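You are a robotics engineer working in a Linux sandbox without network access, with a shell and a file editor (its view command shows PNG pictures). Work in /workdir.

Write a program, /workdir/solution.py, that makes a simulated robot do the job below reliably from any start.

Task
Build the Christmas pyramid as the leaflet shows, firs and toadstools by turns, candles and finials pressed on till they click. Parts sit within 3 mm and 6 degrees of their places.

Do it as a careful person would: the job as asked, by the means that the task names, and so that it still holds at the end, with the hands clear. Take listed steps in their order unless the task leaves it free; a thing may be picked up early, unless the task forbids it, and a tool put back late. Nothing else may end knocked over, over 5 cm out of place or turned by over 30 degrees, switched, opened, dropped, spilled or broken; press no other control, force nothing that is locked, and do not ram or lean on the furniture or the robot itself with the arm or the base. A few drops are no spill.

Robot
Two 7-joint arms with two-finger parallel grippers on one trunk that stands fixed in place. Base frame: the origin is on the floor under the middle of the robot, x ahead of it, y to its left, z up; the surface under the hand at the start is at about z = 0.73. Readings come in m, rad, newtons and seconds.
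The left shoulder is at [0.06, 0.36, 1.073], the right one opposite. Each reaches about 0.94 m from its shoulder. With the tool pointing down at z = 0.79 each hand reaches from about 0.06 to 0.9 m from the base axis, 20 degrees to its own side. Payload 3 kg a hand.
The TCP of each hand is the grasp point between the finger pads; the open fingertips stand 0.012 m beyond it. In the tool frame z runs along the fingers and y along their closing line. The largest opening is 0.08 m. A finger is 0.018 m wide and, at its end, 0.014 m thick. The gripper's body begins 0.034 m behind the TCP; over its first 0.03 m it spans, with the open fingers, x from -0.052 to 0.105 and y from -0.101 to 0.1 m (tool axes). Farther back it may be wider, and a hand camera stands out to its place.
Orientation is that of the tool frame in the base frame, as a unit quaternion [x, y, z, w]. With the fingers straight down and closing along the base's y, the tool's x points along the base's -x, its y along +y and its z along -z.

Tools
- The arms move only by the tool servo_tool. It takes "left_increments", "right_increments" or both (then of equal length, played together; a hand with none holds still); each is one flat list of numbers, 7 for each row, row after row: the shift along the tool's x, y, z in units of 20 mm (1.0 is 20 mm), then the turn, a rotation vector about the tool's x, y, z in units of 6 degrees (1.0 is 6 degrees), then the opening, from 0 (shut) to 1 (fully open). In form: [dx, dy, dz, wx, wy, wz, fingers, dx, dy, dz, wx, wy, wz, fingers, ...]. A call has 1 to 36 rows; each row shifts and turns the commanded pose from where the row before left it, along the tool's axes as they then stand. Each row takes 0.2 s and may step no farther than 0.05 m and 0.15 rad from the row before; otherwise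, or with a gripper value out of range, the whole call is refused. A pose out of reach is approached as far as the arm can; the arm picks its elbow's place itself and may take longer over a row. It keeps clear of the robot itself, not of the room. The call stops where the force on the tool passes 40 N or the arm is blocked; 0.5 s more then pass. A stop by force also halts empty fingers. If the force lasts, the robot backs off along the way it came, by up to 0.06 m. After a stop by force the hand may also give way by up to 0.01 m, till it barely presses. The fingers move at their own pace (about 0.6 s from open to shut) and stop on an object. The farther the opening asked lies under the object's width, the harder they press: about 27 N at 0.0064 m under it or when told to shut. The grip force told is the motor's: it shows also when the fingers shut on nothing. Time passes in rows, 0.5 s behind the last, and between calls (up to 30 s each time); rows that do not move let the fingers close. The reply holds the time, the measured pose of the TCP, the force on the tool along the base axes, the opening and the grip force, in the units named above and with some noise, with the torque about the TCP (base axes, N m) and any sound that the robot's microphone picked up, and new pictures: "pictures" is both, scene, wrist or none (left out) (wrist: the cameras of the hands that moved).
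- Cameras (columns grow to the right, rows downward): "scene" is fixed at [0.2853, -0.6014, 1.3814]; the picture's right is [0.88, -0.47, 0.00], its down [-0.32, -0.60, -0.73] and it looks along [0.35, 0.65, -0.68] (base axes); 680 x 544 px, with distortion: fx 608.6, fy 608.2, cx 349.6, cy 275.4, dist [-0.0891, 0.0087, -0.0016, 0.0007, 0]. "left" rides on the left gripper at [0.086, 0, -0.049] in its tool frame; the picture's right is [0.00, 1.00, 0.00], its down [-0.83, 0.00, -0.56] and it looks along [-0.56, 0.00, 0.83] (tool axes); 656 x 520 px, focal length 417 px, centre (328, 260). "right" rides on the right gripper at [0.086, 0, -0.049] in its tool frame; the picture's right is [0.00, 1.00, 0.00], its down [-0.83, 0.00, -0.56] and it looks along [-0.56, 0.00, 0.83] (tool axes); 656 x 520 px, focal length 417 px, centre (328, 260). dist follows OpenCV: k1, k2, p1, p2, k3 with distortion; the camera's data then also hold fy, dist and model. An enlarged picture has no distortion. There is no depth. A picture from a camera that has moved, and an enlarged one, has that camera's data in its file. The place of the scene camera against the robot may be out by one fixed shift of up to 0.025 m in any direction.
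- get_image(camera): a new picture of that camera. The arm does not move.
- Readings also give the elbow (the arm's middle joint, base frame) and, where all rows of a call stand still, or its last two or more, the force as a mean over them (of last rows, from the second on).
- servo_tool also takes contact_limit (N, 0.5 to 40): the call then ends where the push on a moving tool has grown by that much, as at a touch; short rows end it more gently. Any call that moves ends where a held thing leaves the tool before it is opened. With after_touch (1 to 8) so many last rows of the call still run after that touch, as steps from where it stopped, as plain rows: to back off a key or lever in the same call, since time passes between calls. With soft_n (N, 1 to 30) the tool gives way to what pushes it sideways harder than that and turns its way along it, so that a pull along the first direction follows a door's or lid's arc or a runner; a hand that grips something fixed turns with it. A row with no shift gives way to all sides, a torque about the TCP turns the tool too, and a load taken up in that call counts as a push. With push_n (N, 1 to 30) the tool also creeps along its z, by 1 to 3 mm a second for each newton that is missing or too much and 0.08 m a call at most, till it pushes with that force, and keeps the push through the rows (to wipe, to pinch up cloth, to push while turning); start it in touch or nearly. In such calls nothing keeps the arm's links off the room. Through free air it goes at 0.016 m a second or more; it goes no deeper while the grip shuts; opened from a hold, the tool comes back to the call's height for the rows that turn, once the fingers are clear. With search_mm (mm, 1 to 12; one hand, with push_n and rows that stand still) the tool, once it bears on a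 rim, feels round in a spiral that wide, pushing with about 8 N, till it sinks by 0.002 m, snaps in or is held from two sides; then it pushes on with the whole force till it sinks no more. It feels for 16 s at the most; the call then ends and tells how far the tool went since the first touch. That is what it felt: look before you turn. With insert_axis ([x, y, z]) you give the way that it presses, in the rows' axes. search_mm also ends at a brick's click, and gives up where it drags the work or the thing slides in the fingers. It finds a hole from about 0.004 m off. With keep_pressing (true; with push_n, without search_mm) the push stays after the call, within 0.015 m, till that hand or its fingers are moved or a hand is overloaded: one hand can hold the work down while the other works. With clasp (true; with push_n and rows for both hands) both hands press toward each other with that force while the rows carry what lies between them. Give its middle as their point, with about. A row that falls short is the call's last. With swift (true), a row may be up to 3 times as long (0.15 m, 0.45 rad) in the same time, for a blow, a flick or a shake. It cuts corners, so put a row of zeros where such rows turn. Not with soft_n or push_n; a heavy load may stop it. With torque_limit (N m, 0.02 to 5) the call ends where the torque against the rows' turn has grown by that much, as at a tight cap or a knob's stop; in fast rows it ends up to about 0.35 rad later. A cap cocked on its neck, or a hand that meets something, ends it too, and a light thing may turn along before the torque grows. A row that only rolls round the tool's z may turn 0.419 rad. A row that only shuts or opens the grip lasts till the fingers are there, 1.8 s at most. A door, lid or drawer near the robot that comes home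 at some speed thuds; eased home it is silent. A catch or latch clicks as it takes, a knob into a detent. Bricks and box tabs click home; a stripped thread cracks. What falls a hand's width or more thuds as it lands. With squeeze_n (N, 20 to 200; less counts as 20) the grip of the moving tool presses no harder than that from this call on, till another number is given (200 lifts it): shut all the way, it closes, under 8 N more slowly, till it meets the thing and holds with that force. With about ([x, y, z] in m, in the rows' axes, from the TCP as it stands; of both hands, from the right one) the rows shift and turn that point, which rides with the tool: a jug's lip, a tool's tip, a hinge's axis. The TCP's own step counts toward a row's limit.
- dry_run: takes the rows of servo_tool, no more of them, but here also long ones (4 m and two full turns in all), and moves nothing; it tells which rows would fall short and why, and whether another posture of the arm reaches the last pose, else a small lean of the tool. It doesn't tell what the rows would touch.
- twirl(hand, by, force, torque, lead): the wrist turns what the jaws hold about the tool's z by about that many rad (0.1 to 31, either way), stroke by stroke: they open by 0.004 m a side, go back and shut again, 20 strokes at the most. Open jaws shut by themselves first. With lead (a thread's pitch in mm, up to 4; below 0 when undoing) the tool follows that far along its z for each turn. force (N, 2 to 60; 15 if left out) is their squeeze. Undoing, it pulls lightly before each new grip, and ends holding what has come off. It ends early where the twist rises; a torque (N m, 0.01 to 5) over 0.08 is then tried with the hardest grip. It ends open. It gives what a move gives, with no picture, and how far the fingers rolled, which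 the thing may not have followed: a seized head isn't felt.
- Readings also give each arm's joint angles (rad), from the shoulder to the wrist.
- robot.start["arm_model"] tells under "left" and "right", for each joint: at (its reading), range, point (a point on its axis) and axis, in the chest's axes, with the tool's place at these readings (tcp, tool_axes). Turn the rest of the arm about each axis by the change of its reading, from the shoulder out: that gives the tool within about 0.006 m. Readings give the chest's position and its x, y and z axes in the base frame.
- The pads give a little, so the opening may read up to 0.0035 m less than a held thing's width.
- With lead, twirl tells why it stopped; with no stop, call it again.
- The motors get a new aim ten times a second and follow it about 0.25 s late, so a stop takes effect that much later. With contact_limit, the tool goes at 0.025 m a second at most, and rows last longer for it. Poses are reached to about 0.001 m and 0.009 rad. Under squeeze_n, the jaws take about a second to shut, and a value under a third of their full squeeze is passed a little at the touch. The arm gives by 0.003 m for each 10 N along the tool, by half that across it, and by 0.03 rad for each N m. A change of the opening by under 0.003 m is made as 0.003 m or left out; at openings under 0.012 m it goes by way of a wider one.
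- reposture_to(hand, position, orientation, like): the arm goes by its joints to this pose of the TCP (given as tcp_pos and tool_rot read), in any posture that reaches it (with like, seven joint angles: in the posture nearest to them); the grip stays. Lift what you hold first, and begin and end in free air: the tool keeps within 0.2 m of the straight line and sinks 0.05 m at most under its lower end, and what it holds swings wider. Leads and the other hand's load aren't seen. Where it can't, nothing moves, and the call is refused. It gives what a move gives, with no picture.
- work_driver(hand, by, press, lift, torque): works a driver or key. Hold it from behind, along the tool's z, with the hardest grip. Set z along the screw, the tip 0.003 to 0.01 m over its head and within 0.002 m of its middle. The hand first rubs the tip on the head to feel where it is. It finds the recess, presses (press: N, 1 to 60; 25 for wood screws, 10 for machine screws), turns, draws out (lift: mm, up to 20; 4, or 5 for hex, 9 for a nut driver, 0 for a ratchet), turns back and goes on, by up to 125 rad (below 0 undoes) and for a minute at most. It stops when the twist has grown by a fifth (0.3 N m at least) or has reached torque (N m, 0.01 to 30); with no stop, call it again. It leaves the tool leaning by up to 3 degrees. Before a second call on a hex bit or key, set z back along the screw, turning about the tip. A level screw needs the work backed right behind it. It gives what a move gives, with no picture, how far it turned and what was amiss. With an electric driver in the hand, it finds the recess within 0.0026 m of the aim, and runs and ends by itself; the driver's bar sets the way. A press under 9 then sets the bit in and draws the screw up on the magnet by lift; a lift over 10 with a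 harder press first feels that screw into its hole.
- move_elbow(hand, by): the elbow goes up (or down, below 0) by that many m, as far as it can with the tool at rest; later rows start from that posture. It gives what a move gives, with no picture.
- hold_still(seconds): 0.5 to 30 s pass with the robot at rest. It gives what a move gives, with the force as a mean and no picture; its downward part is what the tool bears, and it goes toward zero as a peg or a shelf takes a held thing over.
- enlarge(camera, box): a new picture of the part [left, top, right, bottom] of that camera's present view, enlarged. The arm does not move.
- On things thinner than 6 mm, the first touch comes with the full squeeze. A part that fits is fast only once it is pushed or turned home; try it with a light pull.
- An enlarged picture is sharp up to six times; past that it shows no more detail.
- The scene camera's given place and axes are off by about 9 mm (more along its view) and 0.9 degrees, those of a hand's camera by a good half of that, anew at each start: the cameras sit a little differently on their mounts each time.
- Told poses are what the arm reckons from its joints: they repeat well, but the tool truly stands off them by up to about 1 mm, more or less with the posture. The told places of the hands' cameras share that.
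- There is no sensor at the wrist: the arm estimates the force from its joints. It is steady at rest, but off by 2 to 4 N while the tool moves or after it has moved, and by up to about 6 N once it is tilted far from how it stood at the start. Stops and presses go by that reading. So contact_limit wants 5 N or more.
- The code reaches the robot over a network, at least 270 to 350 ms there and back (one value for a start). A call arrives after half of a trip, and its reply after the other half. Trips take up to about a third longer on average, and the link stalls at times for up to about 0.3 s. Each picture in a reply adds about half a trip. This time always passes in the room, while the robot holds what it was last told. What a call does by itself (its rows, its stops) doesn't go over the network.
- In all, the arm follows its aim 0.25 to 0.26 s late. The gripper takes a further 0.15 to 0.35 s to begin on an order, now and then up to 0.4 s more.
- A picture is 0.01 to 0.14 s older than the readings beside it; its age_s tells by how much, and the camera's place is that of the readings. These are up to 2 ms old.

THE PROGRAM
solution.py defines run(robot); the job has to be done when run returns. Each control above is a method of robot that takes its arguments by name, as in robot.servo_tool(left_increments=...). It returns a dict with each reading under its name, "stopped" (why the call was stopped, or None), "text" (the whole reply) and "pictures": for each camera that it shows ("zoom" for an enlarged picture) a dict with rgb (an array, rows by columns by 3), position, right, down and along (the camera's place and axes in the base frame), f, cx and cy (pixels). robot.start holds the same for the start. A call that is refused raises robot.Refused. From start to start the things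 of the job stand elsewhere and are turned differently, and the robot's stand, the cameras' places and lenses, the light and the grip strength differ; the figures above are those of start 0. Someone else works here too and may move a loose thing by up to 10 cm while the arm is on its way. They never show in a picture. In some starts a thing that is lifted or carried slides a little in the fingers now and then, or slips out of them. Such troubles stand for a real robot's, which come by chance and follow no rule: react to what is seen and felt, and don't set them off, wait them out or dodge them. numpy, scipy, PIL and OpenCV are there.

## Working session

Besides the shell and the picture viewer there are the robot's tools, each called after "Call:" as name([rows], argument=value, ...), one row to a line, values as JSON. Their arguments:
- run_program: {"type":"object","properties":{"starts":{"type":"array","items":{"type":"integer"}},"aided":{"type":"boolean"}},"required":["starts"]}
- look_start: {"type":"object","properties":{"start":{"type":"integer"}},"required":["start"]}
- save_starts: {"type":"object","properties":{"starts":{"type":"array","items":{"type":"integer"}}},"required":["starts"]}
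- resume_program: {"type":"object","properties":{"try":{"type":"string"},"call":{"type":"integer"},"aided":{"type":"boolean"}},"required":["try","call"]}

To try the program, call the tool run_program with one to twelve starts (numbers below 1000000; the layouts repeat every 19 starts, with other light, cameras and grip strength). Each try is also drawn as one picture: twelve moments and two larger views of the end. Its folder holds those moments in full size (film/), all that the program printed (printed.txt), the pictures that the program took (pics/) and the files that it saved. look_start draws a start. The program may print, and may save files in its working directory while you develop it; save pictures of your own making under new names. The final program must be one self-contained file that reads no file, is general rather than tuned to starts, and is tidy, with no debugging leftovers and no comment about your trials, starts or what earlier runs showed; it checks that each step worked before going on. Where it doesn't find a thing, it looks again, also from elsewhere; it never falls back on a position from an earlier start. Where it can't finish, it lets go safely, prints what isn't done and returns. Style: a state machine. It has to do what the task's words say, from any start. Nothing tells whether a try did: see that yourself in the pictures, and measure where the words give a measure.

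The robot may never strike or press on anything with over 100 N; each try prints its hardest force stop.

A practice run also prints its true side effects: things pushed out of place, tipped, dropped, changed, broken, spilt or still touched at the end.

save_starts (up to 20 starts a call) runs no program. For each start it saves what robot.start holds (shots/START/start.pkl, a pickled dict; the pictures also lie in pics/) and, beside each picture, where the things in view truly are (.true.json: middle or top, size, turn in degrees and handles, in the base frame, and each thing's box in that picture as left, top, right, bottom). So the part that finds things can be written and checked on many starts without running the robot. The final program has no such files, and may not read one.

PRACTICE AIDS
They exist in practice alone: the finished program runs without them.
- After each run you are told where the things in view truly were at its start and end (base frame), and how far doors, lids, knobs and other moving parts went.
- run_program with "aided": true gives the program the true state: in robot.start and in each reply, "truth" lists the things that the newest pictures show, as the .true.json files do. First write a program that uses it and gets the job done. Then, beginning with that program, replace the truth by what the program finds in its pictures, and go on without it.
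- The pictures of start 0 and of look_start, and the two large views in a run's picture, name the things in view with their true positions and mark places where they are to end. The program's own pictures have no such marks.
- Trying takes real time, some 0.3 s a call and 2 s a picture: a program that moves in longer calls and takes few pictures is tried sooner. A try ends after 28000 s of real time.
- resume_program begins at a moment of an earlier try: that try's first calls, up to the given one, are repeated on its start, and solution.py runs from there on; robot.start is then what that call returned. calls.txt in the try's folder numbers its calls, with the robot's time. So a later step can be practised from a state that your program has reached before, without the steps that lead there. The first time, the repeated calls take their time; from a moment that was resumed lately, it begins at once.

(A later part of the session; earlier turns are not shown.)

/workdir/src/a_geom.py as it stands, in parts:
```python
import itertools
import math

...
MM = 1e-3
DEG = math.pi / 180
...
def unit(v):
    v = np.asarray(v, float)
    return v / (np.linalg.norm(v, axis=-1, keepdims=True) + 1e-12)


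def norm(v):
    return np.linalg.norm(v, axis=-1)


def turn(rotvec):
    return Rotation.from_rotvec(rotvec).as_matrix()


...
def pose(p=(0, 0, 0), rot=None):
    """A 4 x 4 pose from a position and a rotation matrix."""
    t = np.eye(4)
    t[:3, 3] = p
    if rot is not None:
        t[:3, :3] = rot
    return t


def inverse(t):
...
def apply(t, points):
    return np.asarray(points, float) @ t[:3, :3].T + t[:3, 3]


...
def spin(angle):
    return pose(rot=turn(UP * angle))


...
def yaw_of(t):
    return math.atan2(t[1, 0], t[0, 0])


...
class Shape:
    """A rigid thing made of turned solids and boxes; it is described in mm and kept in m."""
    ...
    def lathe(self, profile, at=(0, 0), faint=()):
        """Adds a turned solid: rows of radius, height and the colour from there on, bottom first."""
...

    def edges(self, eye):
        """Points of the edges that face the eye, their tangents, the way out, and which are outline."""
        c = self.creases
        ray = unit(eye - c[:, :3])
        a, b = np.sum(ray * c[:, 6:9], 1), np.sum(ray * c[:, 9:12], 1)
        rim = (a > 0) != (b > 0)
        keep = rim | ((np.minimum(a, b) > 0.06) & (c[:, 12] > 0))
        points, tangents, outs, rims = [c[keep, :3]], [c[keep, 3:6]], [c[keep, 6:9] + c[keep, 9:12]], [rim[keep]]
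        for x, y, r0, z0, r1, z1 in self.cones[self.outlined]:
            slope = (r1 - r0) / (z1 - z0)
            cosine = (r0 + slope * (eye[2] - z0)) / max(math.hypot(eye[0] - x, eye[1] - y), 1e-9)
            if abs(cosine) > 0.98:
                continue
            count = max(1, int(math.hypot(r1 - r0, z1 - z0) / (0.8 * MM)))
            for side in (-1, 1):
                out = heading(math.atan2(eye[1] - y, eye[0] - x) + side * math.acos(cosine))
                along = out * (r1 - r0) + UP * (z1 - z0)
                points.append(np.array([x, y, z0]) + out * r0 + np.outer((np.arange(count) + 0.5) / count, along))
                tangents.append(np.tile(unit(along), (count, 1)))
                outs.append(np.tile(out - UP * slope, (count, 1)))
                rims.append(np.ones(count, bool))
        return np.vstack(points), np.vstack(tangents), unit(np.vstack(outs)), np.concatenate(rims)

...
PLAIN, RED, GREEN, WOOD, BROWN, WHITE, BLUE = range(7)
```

View /workdir/view/a.png

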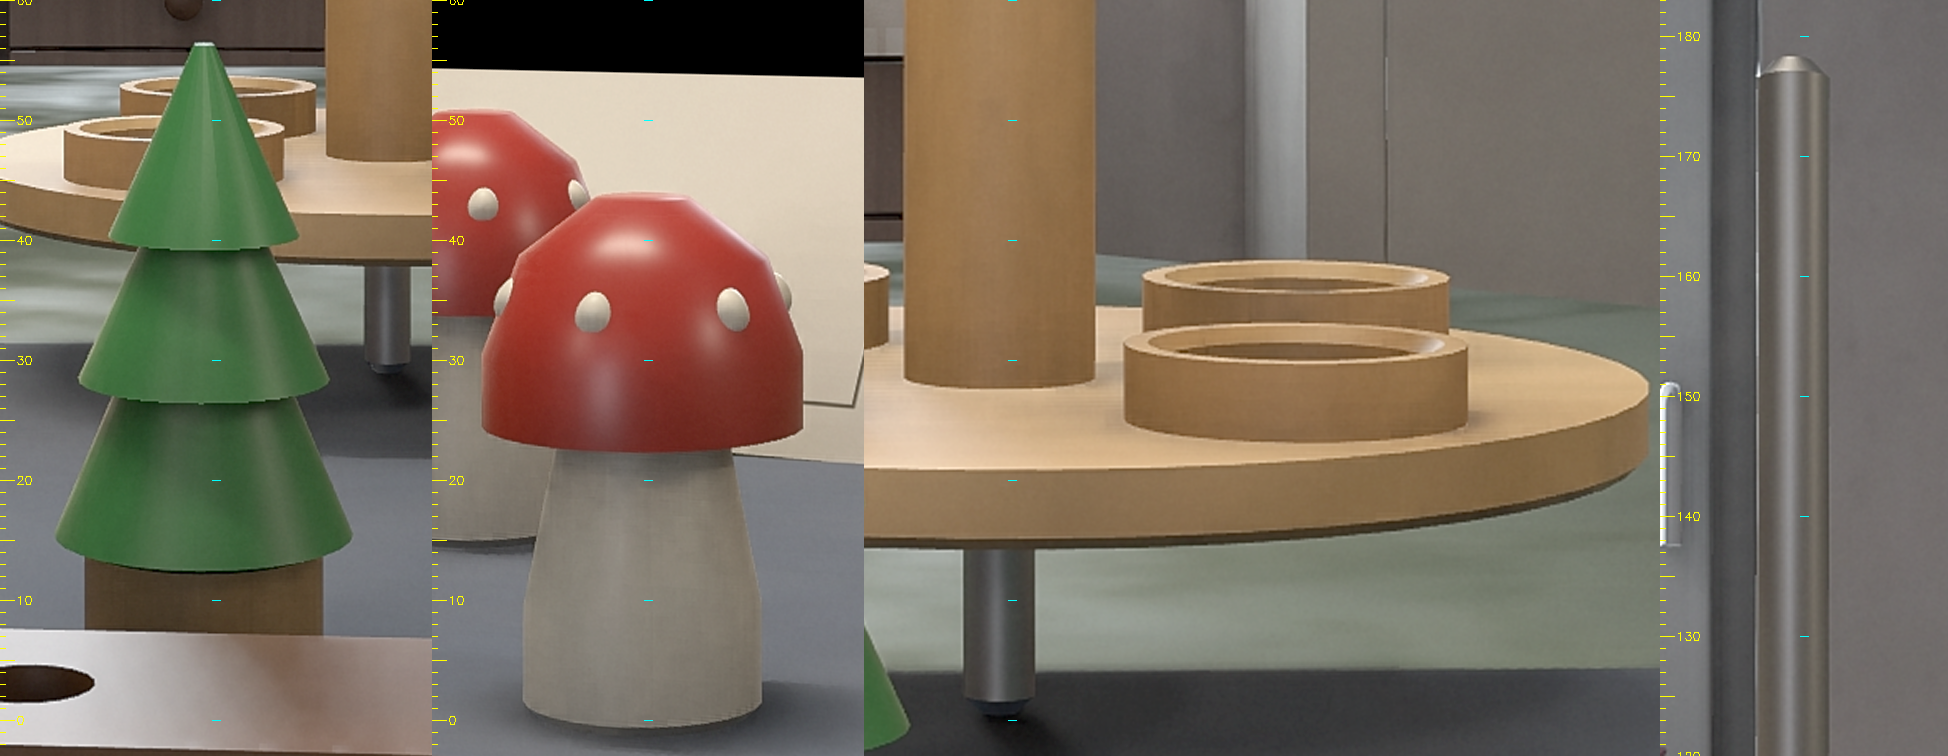

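```bash
cd /workdir; cat > src/c_fit.py <<'E'


# ------------------------------------------------------------------ seeing

LENS = pose((0.086, 0.0, -0.0491), unit([[0, 1, 0], [-0.82696, 0, -0.56228], [-0.56228, 0, 0.82696]]).T)
FOCAL, MIDDLE = 416.9, np.array([328.0, 260.0])
OPPONENT = np.array([[1, 1, 1], [3, -3, 0], [1.5, 1.5, -3]], np.float32) / 3


class View:
    """A picture of a hand's camera. mount is how the camera really sits against its told place."""

    def __init__(self, picture, hand, opening, mount=np.eye(4)):
        self.hand, self.opening = hand, opening
        self.rgb = np.asarray(picture["rgb"])
        axes = np.column_stack([picture["right"], picture["down"], picture["along"]])
        self.told = pose(picture["position"], Rotation.from_matrix(axes).as_matrix())
        self.tool = self.told @ inverse(LENS)
        self.pose = self.told @ mount
        self.f = picture["f"]
        self.centre = np.array([picture["cx"], picture["cy"]]) - 0.5
        self.size = np.array(self.rgb.shape[1::-1])
        self.image = cv2.GaussianBlur(self.rgb.astype(np.float32) @ OPPONENT.T, (0, 0), 0.8)
        self.maps = {}

    @property
    def eye(self):
        return self.pose[:3, 3]

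    def project(self, points):
        d = (points - self.eye) @ self.pose[:3, :3]
        return self.f * d[..., :2] / np.maximum(d[..., 2:], 1e-3) + self.centre

    def inside(self, pixels, border=3):
        return np.all((pixels > border) & (pixels < self.size - 1 - border), axis=-1)

    def rays(self, pixels):
        d = (np.asarray(pixels, float) - self.centre) / self.f
        return np.concatenate([d, np.ones_like(d[..., :1])], -1) @ self.pose[:3, :3].T

    def on_level(self, pixels, z):
        d = self.rays(pixels)
        return self.eye + d * (z - self.eye[2]) / np.minimum(d[..., 2:], -1e-3)

    @staticmethod
    def read(image, pixels):
        flat = pixels.reshape(-1, 2).astype(np.float32)
        padded = np.vstack([flat, np.zeros((-len(flat) % 256 or 256, 2), np.float32)]).reshape(-1, 256, 2)
        out = cv2.remap(image, padded, None, cv2.INTER_LINEAR, borderMode=cv2.BORDER_REPLICATE)
        return out.reshape(-1, *image.shape[2:])[:len(flat)].reshape(pixels.shape[:-1] + image.shape[2:])

    def grain(self, blur):
        """Direction and strength of the edges at every pixel, as a doubled angle."""
        if blur not in self.maps:
            level = cv2.blur(self.image[..., 0], (5, 5))[..., None] + 20
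            gx = cv2.Sobel(self.image, cv2.CV_32F, 1, 0, scale=1 / 8) / level
            gy = cv2.Sobel(self.image, cv2.CV_32F, 0, 1, scale=1 / 8) / level
            xx, yy, xy = (gx * gx).sum(2), (gy * gy).sum(2), (gx * gy).sum(2)
            doubled = np.dstack([xx - yy, 2 * xy]) / (xx + yy + 0.035 ** 2)[..., None]
            self.maps[blur] = cv2.GaussianBlur(doubled, (0, 0), blur)
        return self.maps[blur]

    def profiles(self, pixels, normals, reach):
        """Along each normal: the places of the edges and how much each is worth."""
        steps = np.arange(-reach - 2, reach + 3, dtype=float)
        line = pixels[:, None] + normals[:, None] * steps[:, None]
        side = normals[:, None, ::-1] * (1, -1)
        values = sum(self.read(self.image, line + side * k) for k in (-1.5, 0, 1.5)) / 3
        slope = norm(values[:, 2:] - values[:, :-2]) / 2
        left, mid, right = slope[:, :-2], slope[:, 1:-1], slope[:, 2:]
        strength = mid / (values[:, 2:-2, 0] + 20)
        worth = ((mid > left) & (mid >= right)) * strength ** 2 / (strength ** 2 + 0.025 ** 2)
        worth *= 0.5 + 0.5 * np.minimum(1, strength / 0.12)
        return steps[2:-2] + np.clip((right - left) / np.maximum(4 * mid - 2 * left - 2 * right, 1e-6), -1, 1), worth


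class Body:
    """A shape at a pose."""

    def __init__(self, shape, at):
        self.shape, self.pose = shape, np.array(at, float)

    def hides(self, points, eye):
        back = inverse(self.pose)
        points, eye = apply(back, points), apply(back, eye)
        middle, radius = self.shape.ball
        d = eye - points
        share = np.clip(np.sum((middle - points) * d, 1) / np.sum(d * d, 1), 0, 1)
        near = norm(points + d * share[:, None] - middle) < radius
        hidden = np.zeros(len(points), bool)
        if near.any():
            hidden[near] = self.shape.hides(points[near], eye)
        return hidden


def unhidden(points, eye, bodies):
    seen = np.ones(len(points), bool)
    for body in bodies:
        if seen.any():
            seen[seen] = ~body.hides(points[seen], eye)
    return seen


def visible_edges(body, view, others, most=400):
    """The body's edge points that the view shows: in its own frame, with their normals in the picture."""
    local, tangents, outs, rims = body.shape.edges(apply(inverse(body.pose), view.eye))
    points = apply(body.pose, local)
    pixels = view.project(points)
    keep = np.flatnonzero(view.inside(pixels))
    keep = keep[::max(1, len(keep) // (2 * most))]
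    lifted = points[keep] + outs[keep] @ body.pose[:3, :3].T * 0.15 * MM
    keep = keep[unhidden(lifted, view.eye, [body] + [b for b in others if b is not body])]
    along = view.project(points[keep] + tangents[keep] @ body.pose[:3, :3].T * 0.1 * MM) - pixels[keep]
    length = np.cumsum(norm(along) / 0.1 * 0.8)
    if len(keep):
        pick = np.diff(np.r_[-1, length // max(2.5, length[-1] / most)]) > 0
        keep, along = keep[pick], along[pick]
    return local[keep], unit(along[:, ::-1] * (1, -1)), rims[keep]


def edge_scores(body, views, poses, others=(), blur=1.5):
    """How well the pictures' edges agree with each of the poses, which lie near the body's."""
    total, count = np.zeros(len(poses)), 0
    for view in views:
        local, n, _ = visible_edges(body, view, others, most=150)
        if len(local):
            pixels = view.project(local @ np.swapaxes(poses[:, :3, :3], 1, 2) + poses[:, None, :3, 3])
            doubled = np.column_stack([n[:, 0] ** 2 - n[:, 1] ** 2, 2 * n[:, 0] * n[:, 1]])
            total += np.sum(np.sum(view.read(view.grain(blur), pixels) * doubled, 2) * view.inside(pixels, 0), 1)
            count += len(local)
    return total / max(count, 1)


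class Play:
    """How far a pose may be off: shifts (mm) and turns (degrees) along a frame's axes, about its origin."""

    def __init__(self, frame, shifts, turns):
        self.pivot = frame[:3, 3].copy()
        self.basis = np.zeros((6, 6))
        self.basis[:3, :3] = frame[:3, :3] * np.multiply(shifts, MM)
        self.basis[3:, 3:] = frame[:3, :3] * np.multiply(turns, DEG)

    def motion(self, amounts):
        twist = self.basis @ amounts
        rot = turn(twist[3:])
        return pose(self.pivot - rot @ self.pivot + twist[:3], rot)

    def effect(self, points, gradients):
        return np.hstack([gradients, np.cross(points - self.pivot, gradients)]) @ self.basis


class Fit:
    """Moves bodies and views, each within its play, till the bodies' edges lie on those in the pictures.

    plays pairs a list of bodies or views that move as one with their Play. A play of views with
    local set acts in each camera's own frame: that is the camera's seat on its mount.
    """

    def __init__(self, pairs, plays, others=(), reach=4 * MM, local=None):
        self.pairs, self.plays, self.local = pairs, plays, local
        self.amounts = np.zeros((len(plays), 6))
        self.first = {item: item.pose for items, _ in plays for item in items}
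        self.others = list(dict.fromkeys(list(others) + [body for body, _ in pairs]))
        self.support, self.counts = {}, {}
        for share in (1, 0.35, 0):
            self.descend([self.observe(body, view, reach * share) for body, view in pairs])

    def observe(self, body, view, reach):
        local, normals, _ = visible_edges(body, view, self.others)
        points = apply(body.pose, local)
        self.counts[body, view], self.support[body, view] = len(local), 0.0
        if len(local) < 4:
            return None
        pixels = view.project(points)
        width = int(np.clip(reach * view.f / np.median(norm(points - view.eye)), 4, 40))
        return (body, view, local, normals, pixels, width) + view.profiles(pixels, normals, width)

    def descend(self, found):
        for share in (1, 0.7, 0.5, 0.35, 0.25, 0.18):
            matrix, vector = np.eye(self.amounts.size), -self.amounts.ravel()
            for body, view, local, normals, first, width, places, worth in filter(None, found):
                points = apply(body.pose, local)
                pixels = view.project(points)
                miss = places - np.sum((pixels - first) * normals, 1)[:, None]
                spread = max(0.9, width * share / 2)
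                odds = worth * np.exp(-0.5 * (miss / spread) ** 2)
                mass = odds.sum(1)
                weight = mass / (mass + 0.15)
                self.support[body, view] = float(np.mean(np.max((np.abs(miss) < 1.3) * worth, 1) > 0.15))
                depth = (points - view.eye) @ view.pose[:3, 2]
                lean = -np.sum(normals * (pixels - view.centre), 1)
                gradients = np.column_stack([normals * view.f, lean]) / depth[:, None] @ view.pose[:3, :3].T
                rows = np.hstack([self.effect(k, body, view, points, gradients) for k in range(len(self.plays))])
                weight *= min(1.0, 60 / len(local)) / (0.3 + 0.2 * spread) ** 2
                matrix += rows.T @ (rows * weight[:, None])
                vector += rows.T @ (weight * np.sum(odds * miss, 1) / (mass + 1e-9))
            self.covariance = np.linalg.inv(matrix)
            self.amounts += (self.covariance @ vector).reshape(-1, 6)
            self.place()

    def effect(self, k, body, view, points, gradients):
        items, play = self.plays[k]
        if body in items:
            return play.effect(points, gradients)
        if view not in items:
            return np.zeros((len(points), 6))
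        if play is self.local:
            return -play.effect(apply(inverse(view.pose), points), gradients @ view.pose[:3, :3])
        return -play.effect(points, gradients)

    def place(self):
        for item, first in self.first.items():
            item.pose = first
        for (items, play), amounts in zip(self.plays, self.amounts):
            motion = play.motion(amounts)
            for item in items:
                item.pose = item.pose @ motion if play is self.local else motion @ item.pose

    def quality(self, body, views=None):
        """The share of the body's edge points that have an edge of a picture on them."""
        keys = [key for key in self.counts if key[0] is body and (views is None or key[1] in views)]
        return sum(self.support[k] * self.counts[k] for k in keys) / (sum(self.counts[k] for k in keys) + 6)
E
python3 - <<'E'
import re
s=open('/workdir/src/a_geom.py').read()
s=s.replace("import itertools\n","import functools\nimport itertools\n")
s=s.replace('''    def edges(self, eye):''','''    @functools.cached_property
    def ball(self):
        """Middle and radius of a ball round the whole shape."""
        corners = [(x + s * r, y + s * r, z) for x, y, *ends in self.cones
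                   for r, z in (ends[:2], ends[2:]) for s in (-1, 1)]
        for frame, half in self.boxes:
            corners += list(apply(frame, np.array(list(itertools.product((-1, 1), repeat=3))) * half))
        corners = np.array(corners).reshape(-1, 3) if corners else np.zeros((1, 3))
        return (corners.min(0) + corners.max(0)) / 2, norm(corners.max(0) - corners.min(0)) / 2

    def edges(self, eye):''')
open('/workdir/src/a_geom.py','w').write(s)
E
cat > dev/geo.py <<'E'
import pickle,sys
exec(open('/workdir/src/a_geom.py').read()); exec(open('/workdir/src/c_fit.py').read())
np.set_printoptions(precision=3,suppress=True,linewidth=150)
def load(f): return pickle.load(open(f,'rb'))
def V(f,mount=np.eye(4)):
    p=load(f); v=View(p,p['cam'],p['state'][p['cam']+'_opening'],mount); v.name=f; v.truth=p['truth']; v.state=p['state']; return v
def draw(view,bodies,others=(),sc=1,col=(0,255,255)):
    im=cv2.resize(view.rgb[:,:,::-1],None,fx=sc,fy=sc,interpolation=cv2.INTER_CUBIC).copy()
    for b in bodies:
        l,n,_=visible_edges(b,view,list(bodies)+list(others),most=500)
        for u in (view.project(apply(b.pose,l))+.5)*sc-.5:
            x,y=int(round(u[0])),int(round(u[1]))
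            im[y,x]=col
    return im
def foot_shape(P):
    s=Shape().lathe([(0,0),(96,0,BROWN),(96,P['h1']),(P['r2'],P['top']),(0,P['top'])],faint=(1,))
    t=P['top']
    s.lathe([(P['br'],t),(P['br'],44),(P['bc'],44),(P['bi'],44-P['bd']),(P['bi'],24),(0,24)],faint=(4,))
    for k in(-1,1): s.lathe([(P['sr'],t),(P['sr'],P['sh']),(P['sc'],P['sh']),(P['si'],P['sh']-P['sd']),(P['si'],t),(0,t)],(k*P['sx'],0),faint=(4,))
    for a in(-1,1):
        for b in(-1,1):
            s.lathe([(P['pr']-1,t),(P['pr'],P['ph']),(P['cr'],P['ph']),(P['cr'],P['ch']),(P['cc'],P['ch']),(P['ci'],P['ch']-P['cd']),(P['ci'],P['ph']),(0,P['ph'])],(a*P['cx'],b*P['cy']),faint=(2,6))
    return s
P0=dict(h1=13,r2=94,top=19,br=8,bc=5.3,bi=3.6,bd=2,sr=11.5,sh=30,sc=7,si=5.6,sd=1.4,sx=75,pr=16.5,ph=21,cr=11,ch=33,cc=8.8,ci=7.5,cd=1.4,cx=55.5,cy=55.5)
E
cat > dev/t4.py <<'E'
exec(open('/workdir/dev/geo.py').read())
import time
D='runs/005_start12/'
M=pose(np.array([1.648,0.403,-7.667])*MM,turn(np.array([1.85,-3.254,1.961])*MM))
vs=[V(D+f'Lz{k}.pkl',M) for k in range(5)]; ex=[V(D+n+'.pkl',M) for n in('Ld4','Ld0','foot_side2')]
b=Body(foot_shape(P0),pose((0.723,0.121,0.73))@spin(-87*DEG))
t=time.time()
loc=Play(np.eye(4),3,0.4)
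f=Fit([(b,v) for v in vs],[([b],Play(b.pose,(2,2,0.3),(0.01,0.01,2))),(vs+ex,loc)]+[([v],Play(v.tool,0.4,0.05)) for v in vs],local=loc)
print(time.time()-t,f.amounts,b.pose[:3,3],yaw_of(b.pose)/DEG,f.support.values())
cv2.imwrite('view/a.png',np.vstack([np.hstack([draw(v,[b]) for v in (vs[0],vs[2],vs[4])]),np.hstack([draw(v,[b]) for v in ex])]))
E
python3 dev/t4.py
```

```text
0.21617674827575684 [[ 0.402  0.591 -0.181  0.065 -0.189 -0.214]
 [ 0.458  3.49   0.438  4.631 -0.513  0.858]
 [-0.516  0.539  0.09   0.025  0.207 -0.124]
 [-0.358 -0.246  0.002  0.499 -0.063 -0.406]
 [ 0.192 -0.393  0.055 -0.39   1.49   0.512]
 [-0.086  0.403  0.209 -0.131  0.19  -0.072]
 [ 0.343 -0.247 -0.555 -0.006 -1.153  0.227]] [0.724 0.12  0.73 ] -87.428777587919 dict_values([0.5375, 0.5125, 0.295, 0.47, 0.5511221945137157])
```

View /workdir/view/a.png

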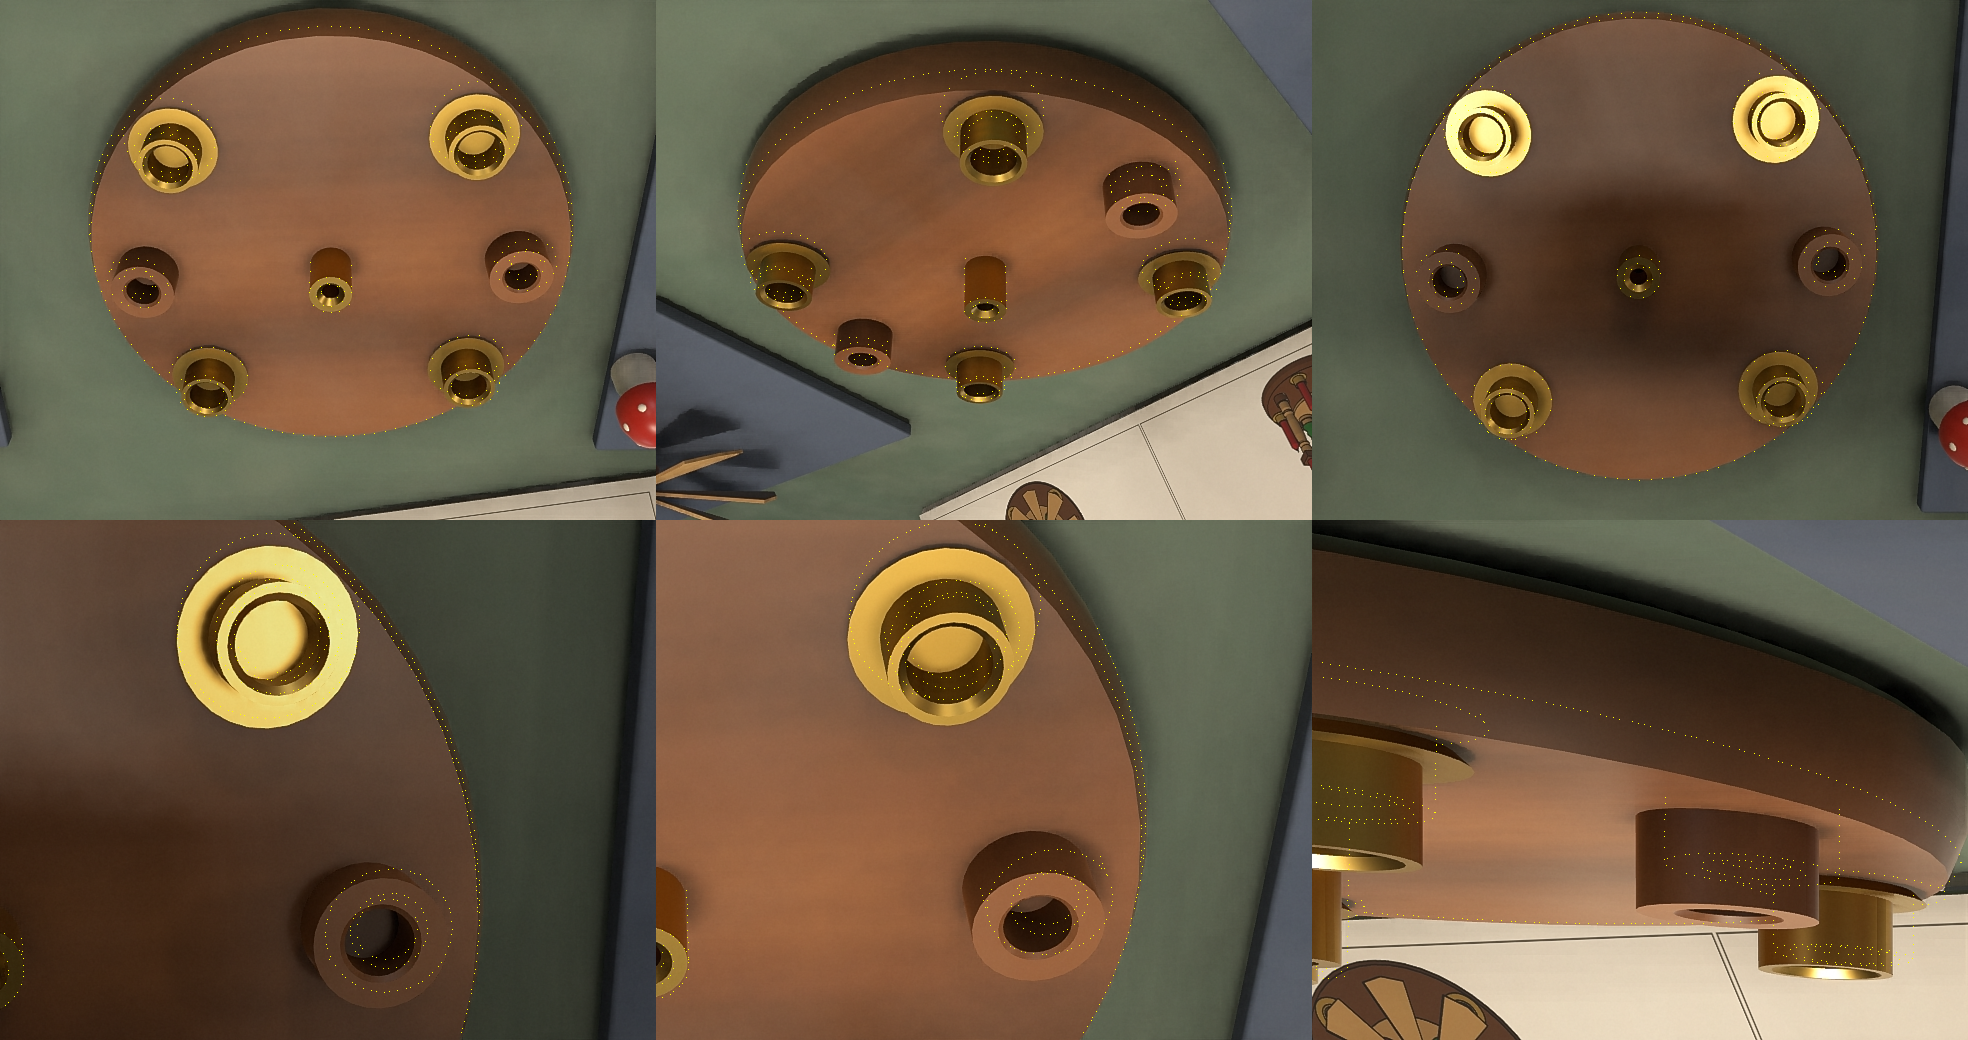

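```bash
cd /workdir; ls . dev src runs; cat src/a_geom.py
```

```text
.:
dev
pics
runs
shots
solution.py
src
start0
view

dev:
ba0.py
base.py
e1.py
e2.py
e3.py
e4.py
geo.py
kin0.py
listing.py
mont.py
mont2.py
rect.py
t1.py
t2.py
t3.py
t4.py
tile.py

runs:
002_start1
003_start13
004_start0
005_start12
006_start1
007_start0
007_start21

src:
a_geom.py
c_fit.py
import functools
import itertools
import math

import cv2
import numpy as np
from scipy.spatial.transform import Rotation

MM = 1e-3
DEG = math.pi / 180
UP = np.array([0.0, 0.0, 1.0])
HANDS = ("left", "right")


# ------------------------------------------------------------------ poses

def unit(v):
    v = np.asarray(v, float)
    return v / (np.linalg.norm(v, axis=-1, keepdims=True) + 1e-12)


def norm(v):
    return np.linalg.norm(v, axis=-1)


def turn(rotvec):
    return Rotation.from_rotvec(rotvec).as_matrix()


def rotvec(matrix):
    return Rotation.from_matrix(matrix).as_rotvec()


def pose(p=(0, 0, 0), rot=None):
    """A 4 x 4 pose from a position and a rotation matrix."""
    t = np.eye(4)
    t[:3, 3] = p
    if rot is not None:
        t[:3, :3] = rot
    return t


def inverse(t):
    out = np.zeros_like(t)
    back = np.swapaxes(t[..., :3, :3], -1, -2)
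    out[..., :3, :3] = back
    out[..., :3, 3] = -(back @ t[..., :3, 3:])[..., 0]
    out[..., 3, 3] = 1
    return out


def apply(t, points):
    return np.asarray(points, float) @ t[:3, :3].T + t[:3, 3]


def shifted(t, step):
    out = np.array(t, float)
    out[..., :3, 3] += step
    return out


def spin(angle):
    return pose(rot=turn(UP * angle))


def heading(angle):
    return np.array([math.cos(angle), math.sin(angle), 0.0])


def yaw_of(t):
    return math.atan2(t[1, 0], t[0, 0])


def wrap(angle, period=2 * math.pi):
    return (angle + period / 2) % period - period / 2


def angle_between(a, b):
    return math.atan2(norm(np.cross(a, b)), np.dot(a, b))


def aligning(a, b):
    """The least rotation that brings the direction a to b."""
    axis = np.cross(a, b)
    if norm(axis) < 1e-9:
        axis = np.cross(a, (1.0, 0.0, 0.0) if abs(a[0]) < 0.9 else (0.0, 1.0, 0.0))
    return turn(unit(axis) * angle_between(a, b))


def blend(a, b, share):
    """The pose at that share of the straight way from a to b."""
    rot = a[:3, :3] @ turn(rotvec(a[:3, :3].T @ b[:3, :3]) * share)
    return pose(a[:3, 3] + (b[:3, 3] - a[:3, 3]) * share, rot)


def apart(a, b):
    """Distance and angle between two poses."""
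    return norm(a[:3, 3] - b[:3, 3]), norm(rotvec(a[:3, :3].T @ b[:3, :3]))


# ------------------------------------------------------------------ shapes

class Shape:
    """A rigid thing made of turned solids and boxes; it is described in mm and kept in m."""

    def __init__(self):
        self.cones = np.zeros((0, 6))      # x, y, r0, z0, r1, z1
        self.outlined = np.zeros(0, bool)  # cones whose outline is looked for
        self.boxes = []                    # pose, half sizes
        self.creases = np.zeros((0, 13))   # point, tangent, the two faces' normals, sharp
        self.skin = np.zeros((0, 7))       # point, normal, colour

    def lathe(self, profile, at=(0, 0), faint=()):
        """Adds a turned solid: rows of radius, height and the colour from there on, bottom first."""
        rz = np.array([row[:2] for row in profile], float) * MM
        centre = np.array([at[0], at[1], 0]) * MM
        step = np.diff(rz, axis=0)
        normals = unit(np.column_stack([step[:, 1], -step[:, 0]]))
        colours = list(itertools.accumulate((row[2:] for row in profile), lambda a, b: b or a))
        rows = [[*centre[:2], *a, *b] for a, b in zip(rz, rz[1:])]
        self.cones = np.vstack([self.cones, rows])
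        self.outlined = np.r_[self.outlined, normals[:, 0] > 0.2]
        for i in range(1, len(rz) - 1):
            if i in faint or rz[i, 0] < 1.5 * MM:
                continue
            out = self.ring(rz[i, 0], 0.8 * MM)
            sharp = normals[i - 1] @ normals[i] < 0.8 or colours[i - 1] != colours[i]
            self.add_creases(centre + out * rz[i, 0] + UP * rz[i, 1], np.cross(UP, out),
                             out * normals[i - 1, 0] + UP * normals[i - 1, 1],
                             out * normals[i, 0] + UP * normals[i, 1], sharp)
        pitch = max(2.2 * MM, rz[:, 0].max() / 9)
        for a, d, n, colour in zip(rz, step, normals, colours):
            count = int(round(norm(d) / pitch)) if colour and colour[0] != PLAIN else 0
            for k in range(count):
                r, z = a + d * (k + 0.5) / count
                out = self.ring(r, pitch)
                self.add_skin(centre + out * r + UP * z, out * n[0] + UP * n[1], colour[0])
        return self

    def box(self, low, high, frame=np.eye(4)):
        """Adds a box that hides what is behind it."""
        low, high = np.array(low) * MM, np.array(high) * MM
        self.boxes.append((frame @ pose((low + high) / 2), (high - low) / 2))
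        return self

    def line(self, a, b, face, other, sharp=True):
        """Adds a straight edge between two faces."""
        a, b = np.array(a) * MM, np.array(b) * MM
        count = max(2, int(norm(b - a) / (0.8 * MM)))
        self.add_creases(a + np.outer((np.arange(count) + 0.5) / count, b - a), unit(b - a), face, other, sharp)
        return self

    def add_creases(self, points, tangents, faces, others, sharp):
        parts = [np.broadcast_to(v, points.shape) for v in (points, tangents, faces, others)]
        self.creases = np.vstack([self.creases, np.column_stack(parts + [np.full(len(points), sharp)])])

    def add_skin(self, points, normals, colour):
        rows = [points, np.broadcast_to(normals, points.shape), np.full(len(points), colour)]
        self.skin = np.vstack([self.skin, np.column_stack(rows)])

    @staticmethod
    def ring(radius, pitch):
        count = max(6, int(round(2 * math.pi * radius / pitch)))
        angles = (np.arange(count) + 0.5) * 2 * math.pi / count
        return np.column_stack([np.cos(angles), np.sin(angles), np.zeros(count)])

    def ball(self):
        """Middle and radius of a ball round the whole shape."""
        corners = [(x + s * r, y + s * r, z) for x, y, *ends in self.cones
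                   for r, z in (ends[:2], ends[2:]) for s in (-1, 1)]
        for frame, half in self.boxes:
            corners += list(apply(frame, np.array(list(itertools.product((-1, 1), repeat=3))) * half))
        corners = np.array(corners).reshape(-1, 3) if corners else np.zeros((1, 3))
        return (corners.min(0) + corners.max(0)) / 2, norm(corners.max(0) - corners.min(0)) / 2

    def edges(self, eye):
        """Points of the edges that face the eye, their tangents, the way out, and which are outline."""
        c = self.creases
        ray = unit(eye - c[:, :3])
        a, b = np.sum(ray * c[:, 6:9], 1), np.sum(ray * c[:, 9:12], 1)
        rim = (a > 0) != (b > 0)
        keep = rim | ((np.minimum(a, b) > 0.06) & (c[:, 12] > 0))
        points, tangents, outs, rims = [c[keep, :3]], [c[keep, 3:6]], [c[keep, 6:9] + c[keep, 9:12]], [rim[keep]]
        for x, y, r0, z0, r1, z1 in self.cones[self.outlined]:
            slope = (r1 - r0) / (z1 - z0)
            cosine = (r0 + slope * (eye[2] - z0)) / max(math.hypot(eye[0] - x, eye[1] - y), 1e-9)
            if abs(cosine) > 0.98:
                continue
            count = max(1, int(math.hypot(r1 - r0, z1 - z0) / (0.8 * MM)))
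            for side in (-1, 1):
                out = heading(math.atan2(eye[1] - y, eye[0] - x) + side * math.acos(cosine))
                along = out * (r1 - r0) + UP * (z1 - z0)
                points.append(np.array([x, y, z0]) + out * r0 + np.outer((np.arange(count) + 0.5) / count, along))
                tangents.append(np.tile(unit(along), (count, 1)))
                outs.append(np.tile(out - UP * slope, (count, 1)))
                rims.append(np.ones(count, bool))
        return np.vstack(points), np.vstack(tangents), unit(np.vstack(outs)), np.concatenate(rims)

    def hides(self, points, eye):
        """Which of the points this shape hides from the eye; both are given in its own frame."""
        hidden = np.zeros(len(points), bool)
        d = eye - points
        with np.errstate(divide="ignore", invalid="ignore"):
            if len(self.cones):
                x, y, r0, z0, r1, z1 = self.cones.T
                px, py, pz = points[:, :1] - x, points[:, 1:2] - y, points[:, 2:]
                dx, dy, dz = d[:, :1], d[:, 1:2], d[:, 2:]
                flat = np.abs(z1 - z0) < 1e-9
                t = (z0 - pz) / dz
                r = np.hypot(px + t * dx, py + t * dy)
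                hit = flat & (t > 0) & (t < 1) & ((r - r0) * (r - r1) < 0)
                slope = (r1 - r0) / np.where(flat, 1, z1 - z0)
                here = r0 + slope * (pz - z0)
                qa = dx * dx + dy * dy - (slope * dz) ** 2
                qb = px * dx + py * dy - here * slope * dz
                root = np.sqrt(qb * qb - qa * (px * px + py * py - here * here))
                for t in ((-qb - root) / qa, (-qb + root) / qa):
                    z = pz + t * dz
                    hit |= ~flat & (t > 0) & (t < 1) & ((z - z0) * (z - z1) < 0)
                hidden |= hit.any(1)
            for frame, half in self.boxes:
                p, v = (points - frame[:3, 3]) @ frame[:3, :3], d @ frame[:3, :3]
                t0, t1 = (-half - p) / v, (half - p) / v
                near, far = np.minimum(t0, t1).max(1), np.maximum(t0, t1).min(1)
                hidden |= (near < far) & (far > 0) & (near < 1)
        return hidden


PLAIN, RED, GREEN, WOOD, BROWN, WHITE, BLUE = range(7)
```

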